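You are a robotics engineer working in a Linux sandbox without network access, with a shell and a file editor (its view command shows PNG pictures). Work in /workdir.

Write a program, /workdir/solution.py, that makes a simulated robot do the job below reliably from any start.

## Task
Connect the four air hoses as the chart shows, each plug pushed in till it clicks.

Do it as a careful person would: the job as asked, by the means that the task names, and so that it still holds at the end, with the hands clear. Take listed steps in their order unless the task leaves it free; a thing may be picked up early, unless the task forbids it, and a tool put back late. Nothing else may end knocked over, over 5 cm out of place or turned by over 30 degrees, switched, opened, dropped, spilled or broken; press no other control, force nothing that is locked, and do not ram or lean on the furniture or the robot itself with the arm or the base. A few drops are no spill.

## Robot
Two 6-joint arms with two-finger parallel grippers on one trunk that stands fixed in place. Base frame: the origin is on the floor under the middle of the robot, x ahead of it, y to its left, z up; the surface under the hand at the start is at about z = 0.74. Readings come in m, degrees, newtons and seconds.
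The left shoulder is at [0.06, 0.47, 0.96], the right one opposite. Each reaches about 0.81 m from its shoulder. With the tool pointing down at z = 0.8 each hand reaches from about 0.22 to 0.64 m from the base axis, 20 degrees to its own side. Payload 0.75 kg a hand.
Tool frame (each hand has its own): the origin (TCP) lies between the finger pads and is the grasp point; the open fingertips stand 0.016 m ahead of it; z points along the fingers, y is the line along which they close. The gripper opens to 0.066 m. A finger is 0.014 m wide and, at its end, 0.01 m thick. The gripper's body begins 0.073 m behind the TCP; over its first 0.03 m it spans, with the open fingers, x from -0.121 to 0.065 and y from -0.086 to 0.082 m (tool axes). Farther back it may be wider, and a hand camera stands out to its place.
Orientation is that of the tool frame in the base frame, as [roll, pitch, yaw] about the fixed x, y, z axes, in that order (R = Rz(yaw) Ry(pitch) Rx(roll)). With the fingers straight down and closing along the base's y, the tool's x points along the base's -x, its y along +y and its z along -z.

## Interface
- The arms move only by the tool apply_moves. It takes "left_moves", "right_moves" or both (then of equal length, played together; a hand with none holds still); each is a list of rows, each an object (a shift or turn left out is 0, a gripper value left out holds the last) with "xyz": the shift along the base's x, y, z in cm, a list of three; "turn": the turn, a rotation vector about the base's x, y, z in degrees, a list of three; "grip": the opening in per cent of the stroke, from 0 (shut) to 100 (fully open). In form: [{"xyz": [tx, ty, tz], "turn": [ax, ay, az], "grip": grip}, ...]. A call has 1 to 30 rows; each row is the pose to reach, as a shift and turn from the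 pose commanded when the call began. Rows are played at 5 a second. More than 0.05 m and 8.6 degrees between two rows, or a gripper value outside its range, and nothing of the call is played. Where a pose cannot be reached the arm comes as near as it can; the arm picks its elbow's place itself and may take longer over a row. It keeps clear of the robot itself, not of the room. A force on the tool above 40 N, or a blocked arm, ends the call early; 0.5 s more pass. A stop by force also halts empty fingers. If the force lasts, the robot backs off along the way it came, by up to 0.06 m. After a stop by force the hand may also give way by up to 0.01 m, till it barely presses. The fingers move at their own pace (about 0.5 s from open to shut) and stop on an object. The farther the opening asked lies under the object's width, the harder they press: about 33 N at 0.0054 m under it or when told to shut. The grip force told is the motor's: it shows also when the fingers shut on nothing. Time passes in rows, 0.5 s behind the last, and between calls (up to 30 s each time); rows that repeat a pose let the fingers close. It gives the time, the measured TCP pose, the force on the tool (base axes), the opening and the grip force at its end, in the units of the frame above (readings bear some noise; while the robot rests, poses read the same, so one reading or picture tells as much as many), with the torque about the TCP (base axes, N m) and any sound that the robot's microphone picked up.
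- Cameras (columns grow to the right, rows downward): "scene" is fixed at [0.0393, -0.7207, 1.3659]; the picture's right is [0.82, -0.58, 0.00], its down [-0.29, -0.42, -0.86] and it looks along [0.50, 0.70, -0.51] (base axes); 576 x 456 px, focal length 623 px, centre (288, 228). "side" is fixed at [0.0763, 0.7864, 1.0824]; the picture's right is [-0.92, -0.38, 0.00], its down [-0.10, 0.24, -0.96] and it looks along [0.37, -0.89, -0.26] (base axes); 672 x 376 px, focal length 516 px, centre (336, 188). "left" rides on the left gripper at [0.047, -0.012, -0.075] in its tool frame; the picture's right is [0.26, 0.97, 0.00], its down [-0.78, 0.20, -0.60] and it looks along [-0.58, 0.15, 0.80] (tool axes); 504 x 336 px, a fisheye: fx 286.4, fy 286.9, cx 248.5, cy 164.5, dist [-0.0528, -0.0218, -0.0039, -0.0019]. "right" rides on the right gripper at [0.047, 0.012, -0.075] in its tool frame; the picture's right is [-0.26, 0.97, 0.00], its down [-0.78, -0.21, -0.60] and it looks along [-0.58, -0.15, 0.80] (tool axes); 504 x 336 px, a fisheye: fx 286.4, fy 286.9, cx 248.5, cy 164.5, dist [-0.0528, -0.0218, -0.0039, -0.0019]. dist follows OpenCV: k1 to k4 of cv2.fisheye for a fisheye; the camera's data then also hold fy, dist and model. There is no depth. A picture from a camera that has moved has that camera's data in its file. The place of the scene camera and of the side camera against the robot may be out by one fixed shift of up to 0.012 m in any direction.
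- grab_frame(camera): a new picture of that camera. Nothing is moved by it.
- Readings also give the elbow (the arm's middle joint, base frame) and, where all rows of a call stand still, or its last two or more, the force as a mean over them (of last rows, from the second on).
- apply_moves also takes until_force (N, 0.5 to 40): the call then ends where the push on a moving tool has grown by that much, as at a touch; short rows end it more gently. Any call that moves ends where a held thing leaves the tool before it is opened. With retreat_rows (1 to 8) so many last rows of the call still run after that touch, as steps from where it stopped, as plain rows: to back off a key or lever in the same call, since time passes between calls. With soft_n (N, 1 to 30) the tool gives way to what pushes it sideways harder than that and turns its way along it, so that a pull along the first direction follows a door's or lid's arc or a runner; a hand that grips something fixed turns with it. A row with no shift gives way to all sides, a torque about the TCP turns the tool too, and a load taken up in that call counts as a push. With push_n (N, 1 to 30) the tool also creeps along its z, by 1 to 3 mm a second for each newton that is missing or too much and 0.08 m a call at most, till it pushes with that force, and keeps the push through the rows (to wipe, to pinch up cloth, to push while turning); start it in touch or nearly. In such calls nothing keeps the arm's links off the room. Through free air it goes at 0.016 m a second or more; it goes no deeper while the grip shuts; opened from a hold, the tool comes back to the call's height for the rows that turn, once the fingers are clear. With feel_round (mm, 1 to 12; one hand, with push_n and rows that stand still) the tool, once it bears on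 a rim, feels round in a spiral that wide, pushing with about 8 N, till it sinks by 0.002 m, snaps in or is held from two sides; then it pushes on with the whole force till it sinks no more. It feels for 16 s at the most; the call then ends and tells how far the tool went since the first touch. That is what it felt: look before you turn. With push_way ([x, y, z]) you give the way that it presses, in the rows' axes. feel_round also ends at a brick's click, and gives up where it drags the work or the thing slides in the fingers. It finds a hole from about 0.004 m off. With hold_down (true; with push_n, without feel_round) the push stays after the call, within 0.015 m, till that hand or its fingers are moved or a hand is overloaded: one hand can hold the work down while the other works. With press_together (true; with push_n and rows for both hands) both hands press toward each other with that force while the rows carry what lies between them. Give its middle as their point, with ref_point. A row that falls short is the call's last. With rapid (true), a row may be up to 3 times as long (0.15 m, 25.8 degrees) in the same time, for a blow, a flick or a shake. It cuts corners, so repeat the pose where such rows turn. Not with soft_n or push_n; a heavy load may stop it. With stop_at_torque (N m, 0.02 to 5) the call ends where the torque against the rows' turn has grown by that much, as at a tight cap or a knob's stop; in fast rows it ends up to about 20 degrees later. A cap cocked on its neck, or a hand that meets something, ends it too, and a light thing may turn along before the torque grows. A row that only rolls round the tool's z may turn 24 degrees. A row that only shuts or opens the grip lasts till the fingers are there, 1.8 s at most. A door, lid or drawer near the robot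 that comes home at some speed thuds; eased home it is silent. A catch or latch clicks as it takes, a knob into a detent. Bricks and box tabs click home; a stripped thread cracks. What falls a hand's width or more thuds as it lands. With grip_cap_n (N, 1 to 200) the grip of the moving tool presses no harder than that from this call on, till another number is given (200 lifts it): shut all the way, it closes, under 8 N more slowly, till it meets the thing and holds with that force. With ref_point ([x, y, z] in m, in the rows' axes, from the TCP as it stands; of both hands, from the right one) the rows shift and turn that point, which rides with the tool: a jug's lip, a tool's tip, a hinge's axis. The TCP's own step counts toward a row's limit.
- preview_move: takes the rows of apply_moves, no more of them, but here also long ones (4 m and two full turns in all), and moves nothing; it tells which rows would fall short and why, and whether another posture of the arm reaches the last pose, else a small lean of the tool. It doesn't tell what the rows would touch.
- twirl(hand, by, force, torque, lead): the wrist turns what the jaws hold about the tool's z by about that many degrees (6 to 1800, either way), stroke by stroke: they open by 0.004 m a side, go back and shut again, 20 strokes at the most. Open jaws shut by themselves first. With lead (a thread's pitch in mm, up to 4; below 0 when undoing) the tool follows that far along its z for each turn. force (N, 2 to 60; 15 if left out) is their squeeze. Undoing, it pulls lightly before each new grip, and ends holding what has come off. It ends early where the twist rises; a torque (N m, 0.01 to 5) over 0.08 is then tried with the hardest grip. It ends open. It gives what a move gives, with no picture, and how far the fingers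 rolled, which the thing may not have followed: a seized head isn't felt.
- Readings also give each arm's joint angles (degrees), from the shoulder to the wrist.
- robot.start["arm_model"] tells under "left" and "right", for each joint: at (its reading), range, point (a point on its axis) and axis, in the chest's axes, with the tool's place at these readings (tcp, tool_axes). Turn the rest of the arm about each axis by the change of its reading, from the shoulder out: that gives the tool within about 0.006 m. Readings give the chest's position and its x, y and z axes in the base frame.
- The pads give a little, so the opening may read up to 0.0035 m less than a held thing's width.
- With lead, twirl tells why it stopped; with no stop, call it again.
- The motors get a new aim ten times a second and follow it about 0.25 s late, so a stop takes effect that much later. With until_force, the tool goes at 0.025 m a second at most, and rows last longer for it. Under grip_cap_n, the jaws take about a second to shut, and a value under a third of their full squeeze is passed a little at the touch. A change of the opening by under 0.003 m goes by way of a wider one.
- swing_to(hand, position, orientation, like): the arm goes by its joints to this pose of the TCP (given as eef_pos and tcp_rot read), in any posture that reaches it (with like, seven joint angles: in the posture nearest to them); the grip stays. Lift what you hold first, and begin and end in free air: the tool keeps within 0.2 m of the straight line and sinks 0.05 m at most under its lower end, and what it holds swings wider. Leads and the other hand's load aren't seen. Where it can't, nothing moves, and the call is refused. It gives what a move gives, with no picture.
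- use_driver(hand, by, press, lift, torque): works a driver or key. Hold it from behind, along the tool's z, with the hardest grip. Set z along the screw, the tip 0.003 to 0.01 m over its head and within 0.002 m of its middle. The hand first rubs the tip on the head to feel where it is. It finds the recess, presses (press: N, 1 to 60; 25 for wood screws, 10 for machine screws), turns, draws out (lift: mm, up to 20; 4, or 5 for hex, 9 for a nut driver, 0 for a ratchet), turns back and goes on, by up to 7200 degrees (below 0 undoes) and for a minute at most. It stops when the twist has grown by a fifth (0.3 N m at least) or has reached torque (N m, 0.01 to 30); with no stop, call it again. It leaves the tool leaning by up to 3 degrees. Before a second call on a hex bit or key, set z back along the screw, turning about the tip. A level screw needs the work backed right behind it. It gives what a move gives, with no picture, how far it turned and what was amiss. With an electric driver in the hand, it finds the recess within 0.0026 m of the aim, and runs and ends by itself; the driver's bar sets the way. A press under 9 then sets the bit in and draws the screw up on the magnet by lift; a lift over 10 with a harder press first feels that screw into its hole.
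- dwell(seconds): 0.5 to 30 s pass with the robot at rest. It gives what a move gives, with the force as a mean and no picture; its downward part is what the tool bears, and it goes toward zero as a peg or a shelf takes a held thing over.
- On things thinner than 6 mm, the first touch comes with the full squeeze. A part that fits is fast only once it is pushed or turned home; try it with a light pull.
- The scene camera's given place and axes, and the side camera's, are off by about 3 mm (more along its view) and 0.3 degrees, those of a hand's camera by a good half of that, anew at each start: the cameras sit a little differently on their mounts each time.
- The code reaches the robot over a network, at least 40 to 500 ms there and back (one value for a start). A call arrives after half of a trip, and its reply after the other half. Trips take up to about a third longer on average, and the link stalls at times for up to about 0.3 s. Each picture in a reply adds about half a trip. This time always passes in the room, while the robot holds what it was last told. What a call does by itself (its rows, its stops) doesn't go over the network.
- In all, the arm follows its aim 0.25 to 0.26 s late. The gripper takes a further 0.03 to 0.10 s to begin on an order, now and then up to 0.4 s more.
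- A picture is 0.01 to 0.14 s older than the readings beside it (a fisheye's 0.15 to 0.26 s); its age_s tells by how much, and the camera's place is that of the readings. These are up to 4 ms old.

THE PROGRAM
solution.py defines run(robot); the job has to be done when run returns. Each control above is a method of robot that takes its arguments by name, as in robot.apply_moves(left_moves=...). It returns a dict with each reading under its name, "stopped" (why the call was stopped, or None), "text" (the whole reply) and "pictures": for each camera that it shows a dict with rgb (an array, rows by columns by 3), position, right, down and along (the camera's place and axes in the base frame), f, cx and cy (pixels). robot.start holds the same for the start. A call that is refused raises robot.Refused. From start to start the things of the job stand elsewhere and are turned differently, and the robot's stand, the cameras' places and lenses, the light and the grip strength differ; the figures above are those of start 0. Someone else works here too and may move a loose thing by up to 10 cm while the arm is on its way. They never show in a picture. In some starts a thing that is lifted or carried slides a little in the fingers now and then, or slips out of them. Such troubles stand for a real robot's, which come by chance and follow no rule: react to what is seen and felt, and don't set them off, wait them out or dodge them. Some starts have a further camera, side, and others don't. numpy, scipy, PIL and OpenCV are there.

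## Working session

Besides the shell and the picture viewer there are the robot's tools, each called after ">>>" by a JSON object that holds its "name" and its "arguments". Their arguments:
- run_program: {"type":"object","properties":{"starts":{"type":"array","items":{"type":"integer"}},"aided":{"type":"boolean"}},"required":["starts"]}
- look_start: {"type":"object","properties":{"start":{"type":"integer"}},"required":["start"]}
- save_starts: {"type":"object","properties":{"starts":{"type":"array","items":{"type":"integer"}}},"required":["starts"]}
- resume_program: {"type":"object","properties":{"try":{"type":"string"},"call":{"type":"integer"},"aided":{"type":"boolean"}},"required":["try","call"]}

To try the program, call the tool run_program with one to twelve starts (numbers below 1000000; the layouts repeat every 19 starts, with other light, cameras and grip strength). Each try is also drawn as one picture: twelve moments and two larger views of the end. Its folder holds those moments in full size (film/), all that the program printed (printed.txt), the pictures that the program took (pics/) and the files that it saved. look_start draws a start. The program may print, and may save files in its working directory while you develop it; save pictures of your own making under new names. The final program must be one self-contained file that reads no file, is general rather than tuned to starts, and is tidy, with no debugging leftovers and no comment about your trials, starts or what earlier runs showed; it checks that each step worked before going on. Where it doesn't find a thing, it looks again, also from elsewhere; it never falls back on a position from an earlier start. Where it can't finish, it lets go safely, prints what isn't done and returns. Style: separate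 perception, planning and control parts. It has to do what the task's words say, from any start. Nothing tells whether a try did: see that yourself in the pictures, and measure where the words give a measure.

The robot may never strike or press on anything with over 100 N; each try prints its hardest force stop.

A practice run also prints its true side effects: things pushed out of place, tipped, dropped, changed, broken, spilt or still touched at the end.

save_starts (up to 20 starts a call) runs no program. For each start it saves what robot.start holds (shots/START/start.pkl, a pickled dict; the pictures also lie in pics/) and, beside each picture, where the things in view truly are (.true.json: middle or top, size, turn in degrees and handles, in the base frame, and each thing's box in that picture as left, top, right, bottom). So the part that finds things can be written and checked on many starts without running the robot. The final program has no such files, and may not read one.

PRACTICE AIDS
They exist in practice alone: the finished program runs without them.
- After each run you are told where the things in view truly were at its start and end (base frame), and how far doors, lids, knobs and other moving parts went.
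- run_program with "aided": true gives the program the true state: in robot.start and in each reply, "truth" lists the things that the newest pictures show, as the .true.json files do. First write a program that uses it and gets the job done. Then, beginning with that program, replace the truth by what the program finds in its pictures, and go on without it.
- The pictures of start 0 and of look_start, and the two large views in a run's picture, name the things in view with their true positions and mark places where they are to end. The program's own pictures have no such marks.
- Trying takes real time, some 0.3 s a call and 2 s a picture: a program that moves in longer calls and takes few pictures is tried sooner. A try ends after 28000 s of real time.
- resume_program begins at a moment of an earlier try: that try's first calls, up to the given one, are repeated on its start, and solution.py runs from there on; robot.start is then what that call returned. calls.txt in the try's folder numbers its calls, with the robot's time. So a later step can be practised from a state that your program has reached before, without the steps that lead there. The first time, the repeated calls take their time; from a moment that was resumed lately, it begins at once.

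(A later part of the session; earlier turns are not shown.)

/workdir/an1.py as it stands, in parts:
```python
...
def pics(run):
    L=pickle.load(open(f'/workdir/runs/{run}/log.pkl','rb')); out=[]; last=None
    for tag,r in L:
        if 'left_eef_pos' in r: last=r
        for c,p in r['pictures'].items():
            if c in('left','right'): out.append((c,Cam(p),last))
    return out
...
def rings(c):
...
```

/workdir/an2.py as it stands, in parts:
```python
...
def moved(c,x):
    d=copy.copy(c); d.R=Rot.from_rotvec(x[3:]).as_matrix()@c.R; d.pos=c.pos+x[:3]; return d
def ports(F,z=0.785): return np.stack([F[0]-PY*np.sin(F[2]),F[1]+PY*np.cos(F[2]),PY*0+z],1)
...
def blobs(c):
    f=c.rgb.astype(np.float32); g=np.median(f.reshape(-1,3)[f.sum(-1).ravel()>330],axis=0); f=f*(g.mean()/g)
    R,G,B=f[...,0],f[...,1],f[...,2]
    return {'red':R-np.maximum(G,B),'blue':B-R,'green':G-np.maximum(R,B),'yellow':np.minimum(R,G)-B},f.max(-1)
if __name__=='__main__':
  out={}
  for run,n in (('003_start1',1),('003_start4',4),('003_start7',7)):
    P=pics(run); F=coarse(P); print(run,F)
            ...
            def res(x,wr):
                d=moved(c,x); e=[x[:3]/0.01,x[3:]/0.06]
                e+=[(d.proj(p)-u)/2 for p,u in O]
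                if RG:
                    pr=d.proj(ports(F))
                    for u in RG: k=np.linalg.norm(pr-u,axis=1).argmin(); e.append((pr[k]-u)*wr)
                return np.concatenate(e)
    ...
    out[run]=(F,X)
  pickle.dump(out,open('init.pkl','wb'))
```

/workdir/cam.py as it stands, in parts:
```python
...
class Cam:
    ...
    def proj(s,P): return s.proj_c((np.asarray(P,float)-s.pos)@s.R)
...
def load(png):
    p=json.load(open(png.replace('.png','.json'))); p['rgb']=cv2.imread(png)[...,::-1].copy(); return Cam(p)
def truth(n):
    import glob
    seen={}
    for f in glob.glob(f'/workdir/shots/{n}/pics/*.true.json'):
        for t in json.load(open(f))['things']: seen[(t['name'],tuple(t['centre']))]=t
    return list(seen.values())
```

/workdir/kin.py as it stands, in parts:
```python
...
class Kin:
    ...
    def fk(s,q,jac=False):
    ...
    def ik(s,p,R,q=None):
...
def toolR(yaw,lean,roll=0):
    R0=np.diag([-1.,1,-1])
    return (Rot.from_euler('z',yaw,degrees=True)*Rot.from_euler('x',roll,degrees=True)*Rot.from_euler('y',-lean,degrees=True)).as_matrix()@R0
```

View /workdir/v/a.png

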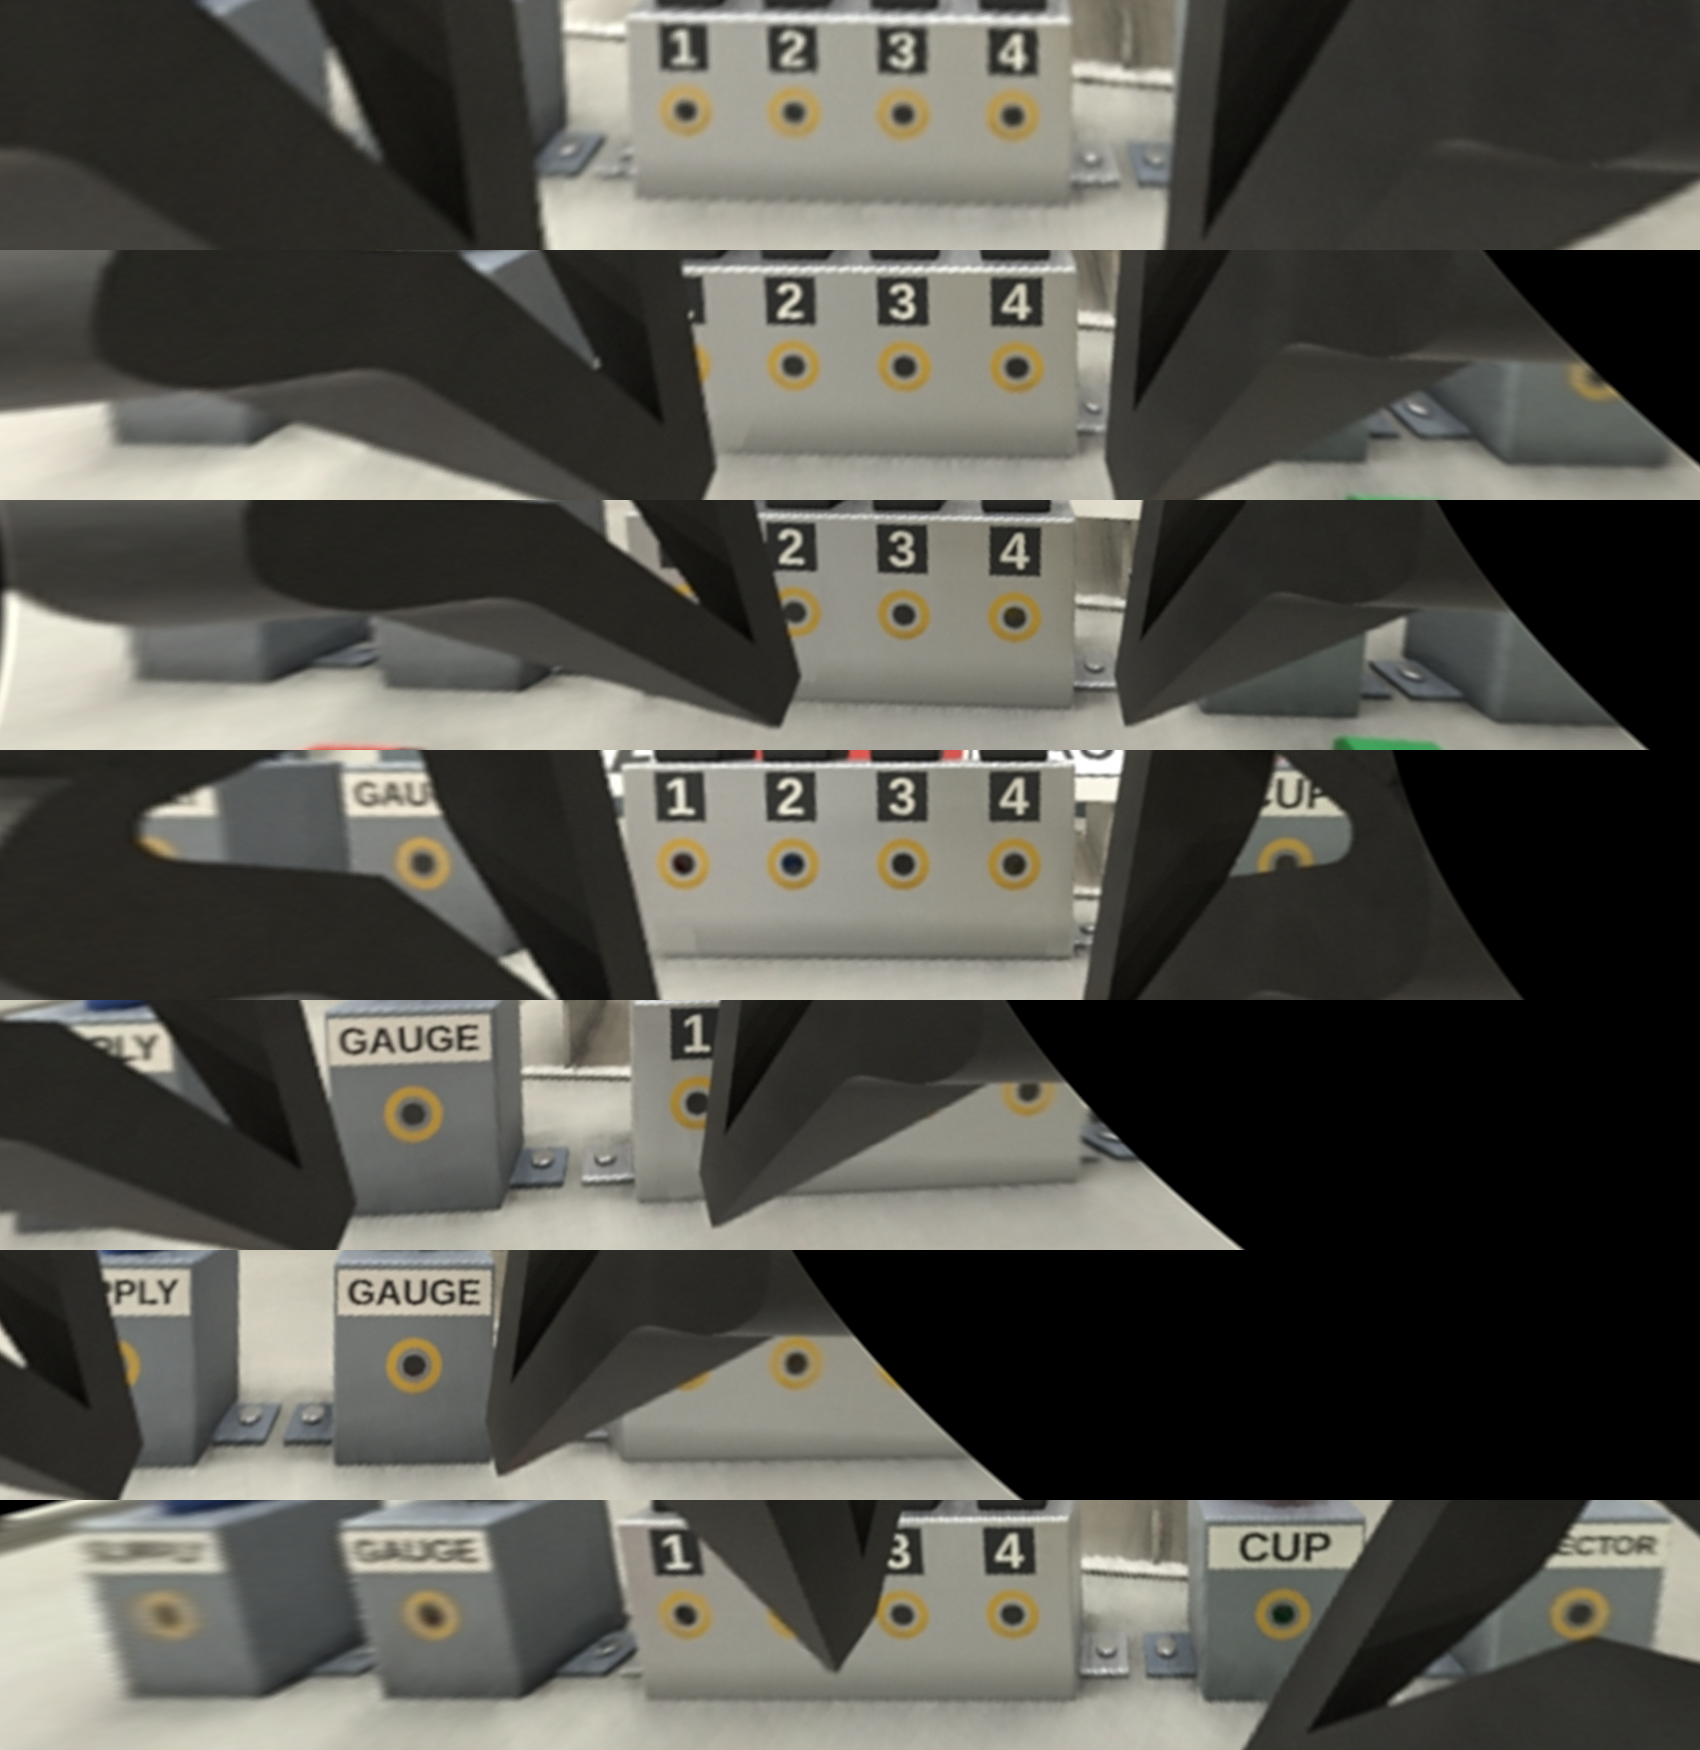

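```bash
cd /workdir; cat > an3.py <<'E'
from an2 import *
from scipy.ndimage import map_coordinates
from scipy.spatial import ConvexHull
from scipy.sparse import lil_matrix
M0=dict(z=0.78,y1=0.0225,y2=0.0675,y3=0.175,y4=0.29,ro=0.0105,ri=0.0063,rh=0.0043,pw=0.01,p0=0.017,p1=0.036,lw=0.03,l0=0.019,l1=0.037,ba=0.0085,b0=-0.017,b1=0.012,bz=0.7485,dx=0.0,zd=0.0)
def face_model(M):
    P=[];N=[];C=[];G=[]
    ys=[M['y4'],M['y3'],M['y2'],M['y1'],-M['y1'],-M['y2'],-M['y3'],-M['y4']]
    a=np.arange(20)*np.pi/10; circ=np.stack([0*a,np.cos(a),np.sin(a)],1)
    for k,y in enumerate(ys):
        dev=k<2 or k>5
        c=np.array([M['dx']*dev,y,M['z']+M['zd']*dev])
        for r,ch,sg,g in ((M['ro'],'brass',1,0),(M['ri'],'brass',-1,1),(M['rh'],'dark',1,2)):
            P.append(c+r*circ);N.append(sg*circ);C+=[ch]*20;G+=[g]*20
        w,z0,z1,ch,g=(M['lw'],M['l0'],M['l1'],'light',4) if dev else (M['pw'],M['p0'],M['p1'],'dark',3)
        t=np.linspace(-.8,.8,12 if dev else 7)
        for z,s in ((z0,-1),(z1,1)):
            P.append(c+np.stack([0*t,w*t,0*t+z],1));N.append(np.tile([0,0,s],(len(t),1)));C+=[ch]*len(t);G+=[g]*len(t)
        t=np.linspace(.15,.85,5)
        for s in (-1,1):
            P.append(c+np.stack([0*t,0*t+s*w,z0+(z1-z0)*t],1));N.append(np.tile([0,s,0],(len(t),1)));C+=[ch]*len(t);G+=[g]*len(t)
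    return np.vstack(P),np.vstack(N).astype(float),np.array(C),np.array(G)
def place(F,P): return P@Rot.from_euler('z',F[2]).as_matrix().T+[F[0],F[1],0]
def prism(M,c,yaw):
    a=np.pi/8+np.arange(8)*np.pi/4; r=M['ba']/np.cos(np.pi/8)
    V=np.vstack([np.stack([0*a+x,r*np.cos(a),r*np.sin(a)],1) for x in (M['b0'],M['b1'])])
    return V@Rot.from_euler('z',yaw).as_matrix().T+[c[0],c[1],M['bz']]
def channels(c):
    ch,mx=blobs(c); f=c.rgb.astype(np.float32); g=f.mean(-1)
    ch['brass']=ch['yellow']; ch['light']=g; ch['dark']=-g; ch['mx']=mx
    return {k:cv2.GaussianBlur(v,(0,0),0.7) for k,v in ch.items()}
def edges(img,uv,n,reach):
    t=np.arange(-reach-1,reach+1.01,0.5)
    q=uv[:,None]+t[None,:,None]*n[:,None]
    v=map_coordinates(img,[q[...,1],q[...,0]],order=1,mode='nearest')
    g=v[:,:-2]-v[:,2:]; t=t[1:-1]
    s=g*np.exp(-0.5*(t/(reach*0.9))**2)
    k=s[:,1:-1].argmax(1)+1; i=np.arange(len(k))
    for _ in range(2): k=np.clip(k+(g[i,k+1]>g[i,k]).astype(int)-(g[i,k-1]>g[i,k]).astype(int),1,len(t)-2)
    a,b,c=g[i,k-1],g[i,k],g[i,k+1]; ok=(b>=a)&(b>=c)
    return t[k]+0.25*(a-c)/np.minimum(a-2*b+c,-1e-6),b*ok
def measure(d,ch,F,M,T,reach):
    P,N,C,G=face_model(M); Pw=place(F,P); uv=d.proj(Pw)
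    tg=d.proj(place(F,P+1e-4*np.cross(N,[1,0,0])))-uv; n0=d.proj(place(F,P+1e-4*N))-uv
    n=np.stack([tg[:,1],-tg[:,0]],1); n/=np.linalg.norm(n,axis=1)[:,None]; sc=(n*n0).sum(1); n*=np.sign(sc)[:,None]; sc=np.abs(sc)*10
    fing=cv2.dilate(cv2.morphologyEx((ch['mx']<75).astype(np.uint8),cv2.MORPH_OPEN,np.ones((3,3))),np.ones((1,1)))
    nn,lab,st,_=cv2.connectedComponentsWithStats(fing); fing=cv2.dilate(((st[:,4]>5000)[lab]&(lab>0)).astype(np.uint8),np.ones((9,9)))
    ok=(uv[:,0]>6)&(uv[:,0]<497)&(uv[:,1]>6)&(uv[:,1]<329)&(sc>0.8)&((Pw-d.pos)@d.R[:,2]>0.03)
    ok[ok]&=fing[uv[ok,1].astype(int),uv[ok,0].astype(int)]==0
    off=np.zeros(len(P));s=np.zeros(len(P))
    for k in ('brass','dark','light'):
        m=ok&(C==k)
        if m.any(): off[m],s[m]=edges(ch[k],uv[m],n[m],reach)
    idx=np.nonzero(s>8)[0]
    out=[('face',idx,uv[idx]+off[idx,None]*n[idx],n[idx])]
    for j,(col,c,yaw) in enumerate(T):
        V=prism(M,c,yaw); u=d.proj(V)
        if (V[0]-d.pos)@d.R[:,2]<0.03 or not(0<u[:,0].mean()<504 and 0<u[:,1].mean()<336): continue
        hv=ConvexHull(u).vertices; A=[];B=[];W=[]
        for a,b in zip(hv,np.roll(hv,-1)):
            L=np.linalg.norm(u[a]-u[b]); k=int(L/3)
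            for w in (np.arange(k)+.5)/max(k,1):
                if min(w,1-w)*L>1.5: A.append(a);B.append(b);W.append(w)
        if not A: continue
        A=np.array(A);B=np.array(B);W=np.array(W)[:,None]; uv=d.proj(V[A]*(1-W)+V[B]*W); tg=u[B]-u[A]; n=np.stack([tg[:,1],-tg[:,0]],1); n/=np.linalg.norm(n,axis=1)[:,None]
        ok=(uv[:,0]>6)&(uv[:,0]<497)&(uv[:,1]>6)&(uv[:,1]<329); ok[ok]&=fing[uv[ok,1].astype(int),uv[ok,0].astype(int)]==0
        off,s=edges(ch[col],uv,n,reach); ok&=s>15
        if ok.sum()>5: out.append((j,(A[ok],B[ok],W[ok]),(uv+off[:,None]*n)[ok],n[ok]))
    return out
def resid(d,obs,Pw,Vs):
    e=[]
    for k,idx,q,n in obs:
        p=Pw[idx] if k=='face' else Vs[k][idx[0]]*(1-idx[2])+Vs[k][idx[1]]*idx[2]
        e.append(((d.proj(p)-q)*n).sum(1))
    return np.concatenate(e)
if __name__=='__main__':
  out=pickle.load(open('init.pkl','rb')); res={}
  for run,nn in (('003_start1',1),('003_start4',4),('003_start7',7)):
    P=pics(run); F0,X0=out[run]; M=dict(M0); F=np.array([0.51,round(F0[1],2),0.]); keys=list(M)
    T0=[]
    for t in truth(nn):
        if 'plug' in t['name']:
            col=t['name'].split()[0]; yaw=(t['yaw']+90)%180-90+(90 if col in('yellow','green') else -90); T0.append((col,np.array(t['centre']),np.radians(yaw)))
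    T=list(T0); CH=[channels(c) for h,c,r in P]; X=[]
    for i,(h,c,r) in enumerate(P):
        RG=[uv for uv,s in rings(c) if s>0.75]; d0=moved(c,X0[i]); pr=d0.proj(ports(F0,0.784)); ks=[np.linalg.norm(pr-u,axis=1).argmin() for u in RG]
        pc=[(cc,d0.proj(cc)) for _,cc,_ in T]; pc=[(a,b) for a,b in pc if 0<b[0]<504 and 0<b[1]<336]
        def f(x):
            d=moved(c,x); pr=d.proj(ports(F,0.78)); return np.concatenate([x[:3]/0.01,x[3:]/0.06]+[pr[k]-u for k,u in zip(ks,RG)]+[(d.proj(a)-b)/3 for a,b in pc])
        x=least_squares(f,X0[i],loss='soft_l1',x_scale=0.01).x
        for reach in (8,6,4,3):
            obs=measure(moved(c,x),CH[i],F,M,T,reach); Pw=place(F,face_model(M)[0]); Vs=[prism(M,cc,y) for _,cc,y in T]
            x=least_squares(lambda x:np.r_[x[:3]/0.01,x[3:]/0.06,resid(moved(c,x),obs,Pw,Vs)],x,loss='cauchy',f_scale=reach/3,x_scale=0.01).x
        X.append(x)
    X=np.array(X); Tx=np.zeros((8,3))
    for it in range(4):
        O=[measure(moved(c,X[i]),CH[i],F,M,T,3 if it<2 else 2) for i,(h,c,r) in enumerate(P)]
        def un(z):
            Mz=dict(zip(keys,z[:len(keys)])); k=len(keys); Fz=z[k:k+3]; Tz=z[k+3:k+27].reshape(8,3); return Mz,Fz,Tz,z[k+27:].reshape(-1,6)
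        def f(z):
            Mz,Fz,Tz,Xz=un(z); Pw=place(Fz,face_model(Mz)[0]); Vs=[prism(Mz,cc[:2]+t[:2],y+t[2]) for (_,cc,y),t in zip(T0,Tz)]
            return np.concatenate([(Tz/[0.0003,0.0003,0.005]).ravel(),[(Mz['bz']-0.7485)/1e-5]]+[np.r_[Xz[i,:3]/0.02,Xz[i,3:]/0.1,resid(moved(c,Xz[i]),O[i],Pw,Vs)/0.5] for i,(h,c,r) in enumerate(P)])
        z=np.r_[[M[k] for k in keys],F,Tx.ravel(),X.ravel()]; ng=len(keys)+27
        for gn in range(5):
            e=f(z); Jm=np.zeros((len(e),len(z)))
            for k in range(ng): dz=z.copy(); dz[k]+=1e-6; Jm[:,k]=(f(dz)-e)/1e-6
            for k in range(6):
                dz=z.copy(); dz[ng+k::6]+=1e-6; de=(f(dz)-e)/1e-6; a=25
                for i in range(len(P)):
                    m=6+sum(len(o[2]) for o in O[i]); Jm[a:a+m,ng+6*i+k]=de[a:a+m]; a+=m
            w=1/(1+e**2); w[:25]=1
            z=z-np.linalg.solve((Jm.T*w)@Jm,(Jm.T*w)@e)
        M,F,Tx,X=un(z); T=[(col,cc[:2]+t[:2],y+t[2]) for (col,cc,y),t in zip(T0,Tx)]
    print(run,F,np.median(np.abs(e))/2,{k:round(float(v)*1000,2) for k,v in M.items()})
    cov=np.linalg.inv((Jm.T*w)@Jm); sd=np.sqrt(np.diag(cov))[ng:].reshape(-1,6)
    res[run]=(F,M,X,sd,[(sum(len(o[2]) for o in oo)) for oo in O])
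  pickle.dump(res,open('ba.pkl','wb'))
E
time python3 an3.py
```

```text
003_start1 [0.5047 0.1005 0.0045] 0.15272882184920406 {'z': 779.73, 'y1': 21.96, 'y2': 65.88, 'y3': 171.68, 'y4': 284.35, 'ro': 10.42, 'ri': 6.54, 'rh': 4.21, 'pw': 9.76, 'p0': 17.13, 'p1': 37.06, 'lw': 28.88, 'l0': 19.3, 'l1': 36.42, 'ba': 7.99, 'b0': -16.67, 'b1': 10.95, 'bz': 748.5, 'dx': -0.04, 'zd': -0.01}
003_start4 [ 0.5051 -0.0993  0.0057] 0.15785224541523374 {'z': 779.69, 'y1': 22.02, 'y2': 66.12, 'y3': 172.06, 'y4': 284.99, 'ro': 10.42, 'ri': 6.58, 'rh': 4.21, 'pw': 9.75, 'p0': 17.17, 'p1': 37.29, 'lw': 28.82, 'l0': 19.27, 'l1': 36.38, 'ba': 7.67, 'b0': -17.05, 'b1': 10.46, 'bz': 748.5, 'dx': -0.26, 'zd': 0.08}
003_start7 [0.5049 0.0503 0.0035] 0.17451694143948324 {'z': 779.57, 'y1': 22.03, 'y2': 66.11, 'y3': 172.31, 'y4': 285.41, 'ro': 10.4, 'ri': 6.56, 'rh': 4.12, 'pw': 9.72, 'p0': 17.19, 'p1': 37.2, 'lw': 28.96, 'l0': 19.27, 'l1': 36.5, 'ba': 7.89, 'b0': -16.81, 'b1': 10.6, 'bz': 748.5, 'dx': -0.02, 'zd': -0.03}
real	1m42.626s
user	1m49.456s
sys	0m1.969s
```

```bash
cd /workdir; cat > an4.py <<'E'
from an3 import *
from kin import *
np.set_printoptions(precision=2,suppress=True,linewidth=190)
res=pickle.load(open('ba.pkl','rb')); D={}
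for run in res:
    F,M,X,sd,cnt=res[run]; P=pics(run); am=P[0][2]['arm_model']
    for hand in ('left','right'):
        K=Kin(am[hand]); rows=[]
        for i,(h,c,r) in enumerate(P):
            if h!=hand or sd[i,3:].max()>0.004: continue
            p=np.array(r[h+'_eef_pos']); R=Rot.from_euler('xyz',r[h+'_tcp_rot'],degrees=True).as_matrix()
            d=moved(c,X[i]); dR=Rot.from_rotvec(X[i,3:]).as_matrix(); pt=d.pos+dR@(p-c.pos)
            q=np.radians(np.array(r[h+'_joint angles'])[J])
            rows.append((p,R,q,pt-p,X[i,3:],np.array(r[h+'_wrist_force']),np.array(r[h+'_torque']),sd[i]))
            if run=='003_start1' or 0: print(h,p,np.degrees(q).round(),'dp',(pt-p)*1000,'rot',np.degrees(X[i,3:]),'tool',np.degrees(R.T@X[i,3:]),'cam',R.T@(c.pos-p)*1000,'sd',np.degrees(sd[i,3:].max()).round(2))
        D[run,hand]=(K,rows)
pickle.dump(D,open('err.pkl','wb'))
E
python3 an4.py
```

```text
left [0.3  0.05 0.92] [ 68.  23.  88. -21.  63.  76.] dp [-3.07  2.9  -5.19] rot [-0.67  2.64  1.84] tool [ 0.02  2.65 -1.94] cam [ 46.74 -11.48 -75.92] sd 0.15
left [0.38 0.25 0.86] [ 38.   7. 125. -15.  30.  35.] dp [-1.75  4.2   0.14] rot [-1.9   1.24  3.03] tool [ 1.    0.7  -3.58] cam [ 47.47 -11.57 -76.08] sd 0.14
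left [0.4  0.15 0.86] [ 50.  22. 102. -21.  45.  63.] dp [-2.36  4.23 -2.69] rot [-1.51  1.8   2.65] tool [ 0.54  1.8  -3.01] cam [ 47.02 -11.25 -75.96] sd 0.14
left [0.4  0.05 0.86] [ 57.  35.  79. -20.  56.  66.] dp [-1.28  4.35 -3.76] rot [-1.32  2.4   2.07] tool [ 0.56  2.39 -2.4 ] cam [ 46.85 -11.5  -75.92] sd 0.1
left [0.4  0.   0.85] [ 56.  35.  83. -11.  36.  67.] dp [ 3.14  5.64 -1.33] rot [-1.26  2.11  2.5 ] tool [ 0.15  1.18 -3.3 ] cam [ 46.78 -11.84 -76.26] sd 0.15
left [0.42 0.03 0.83] [ 59.  41.  77. -34.  50.  79.] dp [-0.19  7.54 -4.94] rot [-0.99  2.74  2.35] tool [-0.31  2.74 -2.54] cam [ 46.85 -11.44 -75.8 ] sd 0.16
left [0.38 0.06 0.79] [ 62.  40.  89. -40.  44.  89.] dp [ 0.2   8.88 -5.59] rot [-0.61  2.18  2.89] tool [-0.86  2.24 -2.78] cam [ 46.86 -11.44 -75.9 ] sd 0.06
left [0.36 0.12 0.81] [ 52.  23. 114. -19.  22.  33.] dp [ 2.3   6.78 -0.7 ] rot [-1.2   1.18  3.34] tool [ 0.16  0.26 -3.73] cam [ 47.41 -11.66 -75.9 ] sd 0.08
left [0.36 0.15 0.81] [ 42.  20. 118.  29.  22. -48.] dp [5.74 6.09 1.95] rot [-1.61  0.41  3.68] tool [-0.56 -1.37 -3.76] cam [ 47.82 -12.29 -75.99] sd 0.09
left [0.3  0.15 0.82] [ 54.  14. 132. -13.   6.  17.] dp [5.13 7.29 0.1 ] rot [-1.08  0.7   3.91] tool [-0.82 -0.41 -4.02] cam [ 47.72 -11.62 -76.46] sd 0.06
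left [0.3  0.05 0.85] [ 68.  34.  83. -22.  68. 108.] dp [-2.57  3.29 -4.84] rot [-0.58  3.06  2.4 ] tool [-1.78  2.96 -1.88] cam [ 46.28 -11.82 -75.6 ] sd 0.08
left [0.38 0.1  0.84] [ 57.  34.  85. -23.  62.  99.] dp [-3.02  3.9  -4.1 ] rot [-1.3   2.68  2.44] tool [-1.04  2.99 -2.19] cam [ 46.31 -11.72 -75.69] sd 0.07
left [0.42 0.2  0.82] [ 46.  22. 115. -46.  30.  84.] dp [-2.89  8.42 -3.46] rot [-1.29  1.35  3.14] tool [-0.41  1.39 -3.35] cam [ 46.64 -11.55 -75.98] sd 0.17
right [ 0.4  -0.15  0.86] [ 50.  21. 103. -21.  45.  63.] dp [ 0.69  0.19 -2.85] rot [ 2.23  1.18 -1.49] tool [-1.6   1.15  2.17] cam [ 46.41  12.   -75.34] sd 0.23
right [ 0.4  -0.05  0.86] [ 57.  35.  79. -20.  56.  66.] dp [ 0.35  0.26 -2.03] rot [ 2.16  1.62 -1.2 ] tool [-1.64  1.59  1.88] cam [ 46.74  12.09 -75.26] sd 0.19
right [ 0.4  -0.    0.85] [ 56.  35.  83. -10.  35.  66.] dp [2.76 0.28 0.63] rot [ 2.17  1.5  -1.38] tool [-1.44  0.94  2.43] cam [ 46.86  12.31 -75.38] sd 0.15
right [ 0.38 -0.06  0.79] [ 62.  40.  90. -40.  44.  89.] dp [ 0.8  -1.57 -2.16] rot [ 1.87  1.91 -1.51] tool [-0.9   1.92  2.21] cam [ 46.67  12.18 -75.18] sd 0.11
right [ 0.36 -0.12  0.82] [ 52.  23. 114. -17.  22.  32.] dp [ 3.49  0.66 -1.09] rot [ 2.04  1.09 -1.83] tool [-1.36 -0.3   2.6 ] cam [ 46.74  12.01 -75.38] sd 0.16
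right [ 0.36 -0.15  0.82] [ 42.  20. 118.  29.  23. -48.] dp [5.1  0.87 1.04] rot [ 1.79  0.86 -2.14] tool [-0.53 -1.33  2.54] cam [ 47.35  12.1  -75.22] sd 0.14
right [ 0.3  -0.15  0.82] [ 53.  13. 132.  -7.   6.  10.] dp [4.48 0.45 0.12] rot [ 1.86  0.87 -2.03] tool [-0.64 -0.91  2.67] cam [ 47.31  11.92 -75.46] sd 0.2
right [ 0.3  -0.06  0.85] [ 69.  34.  83. -22.  68. 107.] dp [-0.62 -1.25 -2.36] rot [ 1.81  1.98 -1.17] tool [-0.15  2.62  1.31] cam [ 46.83  12.39 -74.94] sd 0.18
```

```bash
cd /workdir; cat > an5.py <<'E'
from an3 import *
from kin import *
np.set_printoptions(precision=2,suppress=True,linewidth=190)
D=pickle.load(open('err.pkl','rb'))
def skew(v): return np.array([[0,-v[2],v[1]],[v[2],0,-v[0]],[-v[1],v[0],0]])
for mode in ('joint','joint+base','const','rotonly','all'):
  print(mode)
  for (run,hand),(K,rows) in D.items():
    A=[];b=[]
    for p,R,q,dp,dr,f,t,sd in rows:
        _,_,Jm=K.fk(q,True); Z=np.zeros((3,3)); I=np.eye(3)
        toolt=np.vstack([R,Z]); toolr=np.vstack([Z,R]); baset=np.vstack([I,Z]); baser=np.vstack([-skew(p-K.pt[1]),I]); wr=np.vstack([Z,I]); Jr=Jm.copy(); Jr[:3]=0
        B={'joint':[Jm/10,toolt/300,toolr/200],'joint+base':[Jm/10,toolt/300,toolr/200,baset/50],'const':[toolt/100,toolr/20,baset/100,wr/20],'rotonly':[Jr/10,toolt/300,toolr/200,baset/100],'all':[Jm/10,toolt/100,toolr/30,baset/50,baser/30]}[mode]
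        A.append(np.hstack(B)); b.append(np.r_[dp,dr])
    A=np.array(A);b=np.array(b); w=np.array([1/0.0005]*3+[1/0.003]*3)
    Aw=(A*w[:,None]).reshape(-1,A.shape[2]); x=np.linalg.solve(Aw.T@Aw+np.eye(Aw.shape[1]),Aw.T@(b*w).ravel())
    e=b-A@x
    print(' ',run,hand,len(rows),'rms mm',e[:,:3].std(0)*1000,'deg',np.degrees(e[:,3:].std(0)),'q',np.degrees(x[:6]/10),x[6:])
E
python3 an5.py
```

```text
joint
  003_start1 left 13 rms mm [0.39 0.31 0.53] deg [0.11 0.14 0.07] q [-1.4  -0.    0.35  3.68 -0.56 -0.87] [ 0.32  0.14 -0.57 -1.53 -1.28  0.01]
  003_start1 right 8 rms mm [0.4  0.34 0.54] deg [0.09 0.12 0.1 ] q [-0.65 -0.47  0.27  2.54 -0.6  -0.31] [-0.19 -0.05  1.   -1.44  0.14 -0.01]
  003_start4 left 4 rms mm [0.32 0.44 0.8 ] deg [0.12 0.23 0.34] q [ 2.64  0.27 -0.2  -5.2  -1.57 -0.24] [-0.01  0.13  0.54 -2.52 -0.97 -0.01]
  003_start4 right 8 rms mm [0.6  0.56 0.57] deg [0.11 0.12 0.17] q [ 0.24 -0.24 -0.11  0.64 -0.37 -0.92] [ 0.9   0.68 -0.34 -0.69 -0.34 -0.01]
  003_start7 left 7 rms mm [0.4  0.22 1.4 ] deg [0.13 0.35 0.25] q [-0.72  0.77 -1.17 -0.21  2.59 -2.81] [ 0.27  0.3   0.23 -0.04  0.1   0.04]
  003_start7 right 8 rms mm [0.21 0.43 0.45] deg [0.08 0.15 0.15] q [ 0.29  0.75 -1.3  -1.37  1.64  2.57] [ 0.42  0.42 -0.02 -1.55 -0.27  0.03]
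joint+base
  003_start1 left 13 rms mm [0.37 0.28 0.49] deg [0.1  0.14 0.07] q [-1.59  0.26  0.03  3.63 -0.54 -1.02] [ 0.44  0.09 -0.23 -1.32 -1.1   0.01 -0.11  0.01  0.09]
  003_start1 right 8 rms mm [0.3  0.38 0.46] deg [0.08 0.11 0.1 ] q [-0.36 -0.69  0.36  2.59 -0.5  -0.11] [-0.45  0.05  0.38 -0.99  0.16 -0.01  0.12 -0.07 -0.18]
  003_start4 left 4 rms mm [0.38 0.39 0.78] deg [0.11 0.22 0.33] q [ 2.76  0.5  -0.67 -5.19 -1.38 -0.15] [-0.34 -0.07 -0.25 -2.74 -0.79 -0.01 -0.01  0.13 -0.16]
  003_start4 right 8 rms mm [0.53 0.51 0.58] deg [0.12 0.12 0.16] q [ 0.18 -0.06 -0.54  0.7  -0.14 -1.08] [ 0.8   0.92 -0.56 -0.83 -0.29 -0.01 -0.06 -0.08 -0.06]
  003_start7 left 7 rms mm [0.44 0.26 1.27] deg [0.09 0.37 0.21] q [-0.56  0.25 -0.27 -0.23  2.33 -2.57] [ 0.22  0.67 -0.09 -0.09 -0.32  0.04  0.17 -0.16 -0.04]
  003_start7 right 8 rms mm [0.16 0.22 0.44] deg [0.05 0.13 0.15] q [ 0.77  0.86 -1.42 -1.33  1.7   2.97] [ 0.33  0.69 -0.16 -0.95 -0.43  0.03  0.17 -0.18 -0.01]
const
  003_start1 left 13 rms mm [1.65 1.73 2.45] deg [0.41 0.37 0.54] q [ 2.23  2.56  0.08 -2.7   0.32  2.05] [ 0.26  0.13 -0.09 -0.93  0.68  1.11]
  003_start1 right 8 rms mm [0.81 0.73 1.59] deg [0.22 0.19 0.32] q [ 0.62 -1.87  1.35  0.86  0.65 -1.23] [ 0.15  0.26  0.16  0.91  0.44 -0.7 ]
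  003_start4 left 4 rms mm [1.23 1.93 1.78] deg [0.39 0.18 0.7 ] q [-1.44 -2.52 -3.05 -3.52  1.14 -9.12] [-0.41 -1.07 -0.62  0.43 -1.74 -3.85]
  003_start4 right 8 rms mm [1.06 0.53 0.67] deg [0.06 0.16 0.18] q [ 0.96  0.26 -3.03  0.38 -0.36 -1.79] [-0.16  0.54 -0.21  0.42  0.09  0.06]
  003_start7 left 7 rms mm [1.84 1.73 2.55] deg [0.3  0.44 0.53] q [-1.09  0.4   2.83  0.55 -2.04  4.02] [0.11 0.78 0.07 0.87 0.54 0.15]
  003_start7 right 8 rms mm [0.87 0.49 1.53] deg [0.3  0.24 0.65] q [-0.29  1.23  0.96 -1.28 -1.56  7.48] [ 0.01 -0.    0.07 -0.74 -0.07  0.6 ]
rotonly
  003_start1 left 13 rms mm [1.66 1.73 2.45] deg [0.1  0.14 0.07] q [-1.69  0.11  0.11  3.52 -0.5  -1.06] [ 1.14  1.33  0.   -1.18 -0.79  0.01  0.25  0.13 -0.1 ]
  003_start1 right 8 rms mm [0.81 0.72 1.59] deg [0.06 0.12 0.1 ] q [-0.   -0.17 -0.17  2.68 -0.45  0.14] [ 0.28 -0.97  0.61 -0.55 -0.08 -0.    0.15  0.26  0.13]
  003_start4 left 4 rms mm [1.29 1.91 1.78] deg [0.14 0.24 0.33] q [ 1.45 -0.18 -0.18 -5.27 -1.24 -1.29] [-0.3  -1.34 -0.58 -1.   -0.54  0.01 -0.41 -1.05 -0.24]
  003_start4 right 8 rms mm [1.06 0.54 0.67] deg [0.1  0.1  0.16] q [ 1.02 -0.29 -0.29  0.83 -0.06 -0.4 ] [ 0.68  0.17 -1.16  0.06 -0.66 -0.01 -0.16  0.53 -0.06]
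  003_start7 left 7 rms mm [1.87 1.71 2.54] deg [0.07 0.36 0.19] q [-0.8   0.08  0.08 -0.15  2.04 -2.83] [-0.62  0.21  1.32 -0.1  -0.38  0.04  0.11  0.78  0.01]
  003_start7 right 8 rms mm [0.88 0.48 1.53] deg [0.04 0.13 0.15] q [ 1.06 -0.35 -0.35 -1.33  1.8   3.2 ] [-0.17  0.64  0.45 -0.54 -0.34  0.03  0.01  0.    0.06]
all
  003_start1 left 13 rms mm [0.2  0.14 0.33] deg [0.05 0.14 0.08] q [-1.31  0.67  0.17  3.91 -0.56 -1.02] [ 0.09  0.   -0.18 -0.15 -0.07  0.03 -0.09  0.01 -0.03 -0.13 -0.36  0.11]
  003_start1 right 8 rms mm [0.31 0.25 0.31] deg [0.02 0.11 0.06] q [-0.39 -0.72  0.21  2.26 -0.53  0.02] [-0.08 -0.03  0.25 -0.05 -0.05 -0.03  0.1  -0.08 -0.06  0.04  0.27 -0.01]
  003_start4 left 4 rms mm [0.36 0.26 0.74] deg [0.1  0.14 0.33] q [ 3.46 -0.74 -0.84 -5.15 -1.16  0.74] [-0.07 -0.23  0.05 -0.59 -0.22 -0.09  0.36  0.46 -0.08  0.61  0.36 -0.22]
  003_start4 right 8 rms mm [0.55 0.45 0.32] deg [0.08 0.11 0.16] q [ 0.06  0.38 -0.96  0.48 -0.03 -0.97] [ 0.42  0.33  0.03 -0.05 -0.14 -0.07 -0.08 -0.16  0.11  0.18  0.17  0.04]
  003_start7 left 7 rms mm [0.59 0.32 1.02] deg [0.18 0.28 0.23] q [-0.79 -1.13 -0.09 -0.48  2.29 -2.17] [ 0.08  0.26  0.1   0.02 -0.25  0.19  0.17 -0.24  0.13  0.52  0.64 -0.06]
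  003_start7 right 8 rms mm [0.17 0.26 0.44] deg [0.06 0.11 0.13] q [ 0.66  0.17 -1.43 -1.38  1.78  2.63] [ 0.11  0.24 -0.02 -0.17 -0.14  0.19  0.17 -0.17  0.03 -0.29  0.26  0.05]
```

```bash
cd /workdir; cat > an6.py <<'E'
from cam import *
from kin import *
np.set_printoptions(precision=2,suppress=True,linewidth=200)
seq=[((0.30,0.15,1.0),(0,5,0)),((0.30,0.05,0.92),(0,20,0)),((0.33,0.25,0.90),(0,25,0)),((0.38,0.25,0.86),(-15,20,0)),((0.40,0.15,0.86),(0,20,0)),((0.40,0.05,0.86),(0,20,0)),
                        ((0.40,0.0,0.86),(0,20,-20)),((0.42,0.03,0.83),(0,30,0)),((0.38,0.05,0.80),(0,30,0)),((0.36,0.12,0.82),(-35,25,0)),((0.36,0.15,0.82),(-65,25,0)),((0.30,0.15,0.82),(-50,30,0)),((0.30,0.05,0.85),(30,20,0)),((0.38,0.1,0.84),(30,20,0)),((0.42,0.2,0.83),(0,30,0)),((0.42,0.28,0.83),(0,30,0)),((0.33,0.2,0.95),(0,0,0)),((0.28,0.33,1.0),(0,10,0))]
for run in ('003_start1','003_start4'):
    L=pickle.load(open(f'runs/{run}/log.pkl','rb')); am=L[0][1]['arm_model']; G=[r for t,r in L if t=='go'][1:]
    for h,s,g in (('left',1,G[:18]),('right',-1,G[18:]))[:1 if run[-1]=='4' else 2]:
        K=Kin(am[h]); qp=K.at
        for (p,o),r in zip(seq,g):
            q=np.radians(np.array(r[h+'_joint angles'])[J])
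            pm=np.array(r[h+'_eef_pos']); Rm=Rot.from_euler('xyz',r[h+'_tcp_rot'],degrees=True).as_matrix()
            qm,_=K.ik(pm,Rm,q)
            qc,ok=K.ik(np.array([p[0],s*p[1],p[2]]),toolR(s*o[0],o[1],s*o[2]),q)
            pf,Rf,Jm=K.fk(q,True); tau=Jm.T@np.r_[r[h+'_wrist_force'],r[h+'_torque']]
            print(h,np.degrees(q-qp).round(),'err',np.degrees(qm-qc),'tau',tau,'fk',(pf-pm)*1000); qp=q
E
python3 an6.py
```

```text
left [  6.   4.  11.  -4. -19.   6.] err [-0.02 -0.49 -0.04  0.1   0.22 -0.18] tau [ 0.33 -1.33 -1.17  0.23  0.08  0.02] fk [0.46 0.15 0.27]
left [ 13.  16.  -5. -17. -14.  20.] err [ 0.11 -0.51  1.04 -0.    0.01  0.08] tau [-0.52  0.54  3.17  0.43  2.25  0.05] fk [-0.26 -0.02 -0.1 ]
left [-18. -25.  41.  -9. -23.  -6.] err [ 0.11 -0.13  0.42  0.23 -0.07 -0.34] tau [ 0.67  0.92 -1.44 -0.06 -1.3  -0.02] fk [-0.27 -0.12 -0.26]
left [-12.   9.  -5.  14. -10. -35.] err [-0.07 -0.97  1.18  0.27 -0.09 -0.46] tau [ 0.01 -0.01  2.23  0.04  1.45 -0.07] fk [0.13 0.19 0.06]
left [ 11.  15. -23.  -6.  14.  28.] err [-0.11 -0.64  1.14  0.43 -0.44 -0.38] tau [-0.4   0.83  3.4   0.41  1.66  0.06] fk [-0.02  0.48 -0.34]
left [  8.  13. -23.   1.  11.   3.] err [-0.07 -0.82  1.85 -0.18 -1.07 -0.23] tau [-0.37  0.79  3.7   0.23  2.23 -0.08] fk [0.46 0.05 0.07]
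left [ -1.   0.   4.   9. -20.   1.] err [ 0.17  0.41  0.9  -0.58 -0.3   0.68] tau [ 0.46 -0.3  -2.19 -0.09 -1.19 -0.07] fk [-0.2  -0.2   0.32]
left [  3.   6.  -5. -23.  14.  11.] err [-0.07 -0.82  1.86 -0.47 -0.88  0.51] tau [-1.07  0.6   3.4   0.49  2.08  0.06] fk [ 0.47 -0.08  0.38]
left [ 3. -1. 12. -5. -6. 10.] err [ 0.11  0.99  0.86 -0.51 -0.31  0.49] tau [ 1.51  1.21 -2.96 -0.08 -2.27  0.08] fk [0.52 0.35 0.2 ]
left [-10. -17.  24.  21. -23. -56.] err [-0.16  0.76  0.46  1.16 -0.37 -1.26] tau [ 0.55  0.88 -2.9  -0.14 -1.51 -0.07] fk [-0.13 -0.3   0.1 ]
left [-10.  -3.   5.  48.   0. -81.] err [-0.48  0.74  0.13  2.57  0.72 -2.7 ] tau [ 0.13  1.56 -2.16  0.07 -1.45 -0.08] fk [ 0.04 -0.27  0.04]
left [ 11.  -7.  14. -42. -16.  65.] err [-0.54  0.36  0.34  7.21 -0.06 -7.27] tau [-0.31  1.26 -1.67  0.09 -0.54  0.12] fk [-0.32  0.33 -0.23]
left [ 15.  21. -49.  -9.  62.  91.] err [ 0.25 -0.57  1.26 -0.76 -0.22  0.3 ] tau [-1.2   0.09  2.96 -0.11  2.04 -0.05] fk [0.44 0.17 0.07]
left [-11.   0.   2.  -1.  -6.  -9.] err [ 0.12 -0.03  0.72 -0.5  -0.06  0.5 ] tau [ 0.11  0.08 -0.14  0.14 -0.03  0.07] fk [-0.17 -0.29 -0.  ]
left [-11. -12.  29. -23. -32. -15.] err [ 0.04  0.81  0.57 -0.86 -0.19  0.92] tau [ 0.89  1.03 -2.43 -0.11 -1.35  0.09] fk [-0.07 -0.42  0.13]
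left [-10.  -7.  12.  -6.  -8.  -1.] err [-0.11  0.37  0.54 -0.51 -0.25  0.64] tau [ 0.52  1.22 -1.97 -0.13 -0.9   0.05] fk [ 0.43 -0.2   0.33]
left [  9.  -7. -24.  52.  48. -38.] err [-0.19 -0.14  1.09 -0.16 -0.38 -0.14] tau [-0.2   1.4   2.02 -0.26  0.44 -0.05] fk [ 0.   -0.06 -0.28]
left [ -8. -30.  22.  -6.   0.  -7.] err [-0.51 -0.28 -0.1   0.55  0.23 -0.72] tau [ 0.22 -0.09 -2.8   0.09 -1.67  0.04] fk [0.25 0.06 0.22]
right [ -7. -20.  40.  -4. -24.  -6.] err [-0.16 -0.96  0.51 -0.03  0.16 -0.29] tau [-0.21  0.89  3.16 -0.04  1.57 -0.01] fk [0.07 0.03 0.13]
right [ 13.  16.  -5. -16. -15.  20.] err [ 0.06 -1.32  1.55  0.13 -0.42 -0.12] tau [-0.46  0.31  1.84  0.17  1.4  -0.01] fk [ 0.13 -0.37 -0.03]
right [-18. -25.  41.  -8. -23.  -7.] err [-0.33 -0.61  0.33  1.05  0.12 -1.35] tau [ 0.65  0.58 -2.26 -0.05 -1.34  0.05] fk [0.1  0.1  0.11]
right [-11.   9.  -5.  15. -10. -36.] err [-0.45 -1.53  1.03  1.66  0.1  -1.91] tau [-0.09 -0.19  1.8   0.11  1.23  0.03] fk [-0.01  0.09  0.05]
right [ 11.  15. -22.  -7.  14.  29.] err [-0.12 -1.26  1.44  0.39 -0.57 -0.82] tau [-1.1   0.38  3.   -0.02  1.64 -0.04] fk [-0.07 -0.47 -0.02]
right [  8.  14. -23.   1.  12.   3.] err [-0.1  -1.2   1.84  0.18 -0.96 -0.58] tau [-0.83  0.52  3.14  0.03  1.98 -0.09] fk [-0.12 -0.19  0.24]
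right [ -1.   0.   4.  10. -21.   0.] err [ 0.11 -0.02  1.31  0.   -0.88 -0.04] tau [ 0.66  0.23 -1.86 -0.04 -1.06 -0.05] fk [0.12 0.22 0.34]
right [  3.   6.  -6. -23.  15.  12.] err [-0.27 -1.23  2.03  0.04 -1.19 -0.01] tau [-1.46  0.1   2.77  0.27  1.9   0.04] fk [ 0.34 -0.23  0.21]
right [ 3. -1. 12. -6. -6. 11.] err [-0.1   0.33  1.53 -0.68 -0.82  0.43] tau [ 1.04  1.16 -2.76 -0.17 -2.05  0.07] fk [ 0.15  0.06 -0.13]
right [-10. -17.  24.  22. -22. -57.] err [-0.35  0.17  0.57  2.63 -0.05 -2.67] tau [ 0.42  1.39 -2.13 -0.13 -1.15 -0.1 ] fk [0.27 0.15 0.03]
right [-10.  -3.   5.  46.   1. -80.] err [-0.65  0.33  0.15  2.44  1.5  -2.75] tau [ 0.24  1.66 -0.72  0.13 -0.77  0.03] fk [0.24 0.29 0.31]
right [ 11.  -7.  14. -36. -17.  58.] err [ -0.83  -0.25   0.45  14.03   0.39 -14.83] tau [-0.3   1.08 -2.    0.05 -0.74  0.07] fk [0.4  0.12 0.45]
right [ 15.  21. -48. -15.  61.  98.] err [ 0.26 -1.1   1.64 -1.06 -0.36  0.18] tau [-0.84  0.65  3.3   0.18  2.01 -0.03] fk [-0.44 -0.19 -0.3 ]
right [-11.  -0.   3.  -1.  -6.  -9.] err [ 0.16 -0.75  1.27 -0.6  -0.62  0.71] tau [ 0.09 -1.1  -2.02 -0.24 -0.81  0.07] fk [0.01 0.1  0.19]
right [-11. -12.  29. -22. -31. -16.] err [-0.17  0.03  0.79  0.39 -0.51 -0.46] tau [ 0.68  1.34 -2.04 -0.07 -1.21  0.11] fk [ 0.02 -0.12  0.46]
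right [-10.  -7.  12.  -5.  -8.  -3.] err [-0.33 -0.43  0.66  1.53 -0.43 -1.72] tau [ 0.59  0.89 -2.19 -0.1  -0.99  0.08] fk [-0.11 -0.22 -0.35]
right [  9.  -7. -24.  50.  49. -35.] err [-0.18 -0.6   0.82  0.07 -0.01 -0.2 ] tau [-0.22  1.13  1.41 -0.24  0.14 -0.02] fk [ 0.03 -0.15 -0.39]
right [ -8. -30.  22.  -5.  -0.  -7.] err [-0.53 -0.47 -0.55  1.01  0.43 -0.95] tau [ 0.46 -0.08 -2.53  0.26 -1.79  0.02] fk [0.08 0.12 0.03]
left [ -7. -20.  40.  -4. -23.  -6.] err [ 0.14  0.85 -0.53  0.21  0.44  0.11] tau [ 0.25 -0.27 -3.8   0.11 -2.31  0.04] fk [-0.18  0.06 -0.06]
left [ 12.  15.  -4. -17. -14.  20.] err [-0.02 -0.97  1.13  0.21  0.21 -0.34] tau [-1.27  0.6   3.61  0.15  2.61 -0.01] fk [ 0.37 -0.02  0.01]
left [-18. -25.  41.  -8. -23.  -6.] err [-0.1  -0.72  0.17  1.05  0.29 -1.06] tau [ 1.05  0.02 -3.18 -0.05 -1.68  0.09] fk [0.2  0.29 0.2 ]
left [-11.   9.  -4.  15. -10. -36.] err [-0.14 -1.56  1.05  1.29  0.12 -1.4 ] tau [ 0.31  0.69  3.16  0.16  1.39 -0.07] fk [-0.47 -0.1   0.09]
left [ 11.  15. -23.  -7.  14.  28.] err [-0.31 -1.18  1.13  0.51 -0.19 -0.85] tau [-0.57  0.83  3.4   0.36  1.62  0.08] fk [-0.2  -0.4   0.27]
left [  8.  14. -23.   1.  11.   3.] err [-0.04 -1.21  1.64  0.06 -0.69 -0.51] tau [-1.02  0.64  3.85  0.06  2.44 -0.06] fk [-0.6  -0.42  0.07]
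left [ -1.   0.   4.  10. -20.   1.] err [ 0.17 -0.01  0.87 -0.22 -0.31  0.43] tau [ 0.21 -1.18 -3.19 -0.2  -1.54 -0.07] fk [0.26 0.3  0.17]
left [  3.   6.  -5. -23.  14.  11.] err [-0.22 -1.28  2.09 -0.11 -1.14  0.05] tau [-1.35  0.19  3.01  0.39  2.04  0.11] fk [-0.05 -0.17 -0.05]
left [ 3. -1. 12. -6. -6. 10.] err [-0.15  0.62  1.   -0.38 -0.66 -0.1 ] tau [ 1.38  0.88 -3.21 -0.15 -2.23  0.09] fk [-0.12 -0.05 -0.2 ]
left [-10. -17.  24.  22. -22. -57.] err [-0.23  0.07  0.46  2.8   0.03 -3.02] tau [ 1.01  1.03 -2.81 -0.02 -1.47 -0.03] fk [ 0.5  -0.12  0.56]
left [-10.  -2.   4.  46.   1. -79.] err [-0.64  0.49 -0.24  2.1   1.67 -2.28] tau [-0.36  1.25 -2.51  0.03 -1.71 -0.08] fk [ 0.2  -0.09 -0.05]
left [ 11.  -7.  14. -31. -16.  53.] err [ -0.95  -0.25   0.16  17.7    0.62 -18.25] tau [-0.49  0.85 -2.57  0.05 -0.95  0.08] fk [ 0.07 -0.26  0.38]
left [ 15.  21. -48. -20.  61. 102.] err [ 0.22 -1.04  1.65 -1.04 -0.34  0.44] tau [-1.31  1.01  3.87  0.09  2.27 -0.05] fk [-0.07 -0.23 -0.15]
left [-11.   0.   2.  -1.  -6.  -9.] err [ 0.25 -0.25  1.01 -0.6   0.02  0.69] tau [ 0.41 -0.56 -2.58 -0.15 -1.42  0.09] fk [-0.27  0.55 -0.47]
left [-12. -13.  29. -21. -32. -16.] err [-0.24 -0.1   0.97  0.39 -0.78 -0.51] tau [ 0.69  1.61 -1.75 -0.12 -1.2   0.02] fk [0.02 0.27 0.16]
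left [-10.  -7.  11.  -4.  -7.  -3.] err [-0.04 -0.59  0.31  2.31  0.15 -2.33] tau [ 0.63  0.85 -2.51 -0.07 -1.11  0.14] fk [-0.01 -0.45  0.05]
left [  9.  -7. -24.  49.  48. -34.] err [ 0.15 -0.73  0.88  0.22 -0.07 -0.03] tau [-0.14  1.54  2.54 -0.17  0.68  0.01] fk [ 0.11  0.07 -0.31]
left [ -8. -30.  21.  -6.   0.  -6.] err [-0.05 -0.32 -1.06  0.91  0.97 -0.37] tau [ 0.22 -0.24 -2.96  0.08 -1.93  0.03] fk [0.09 0.21 0.18]
```

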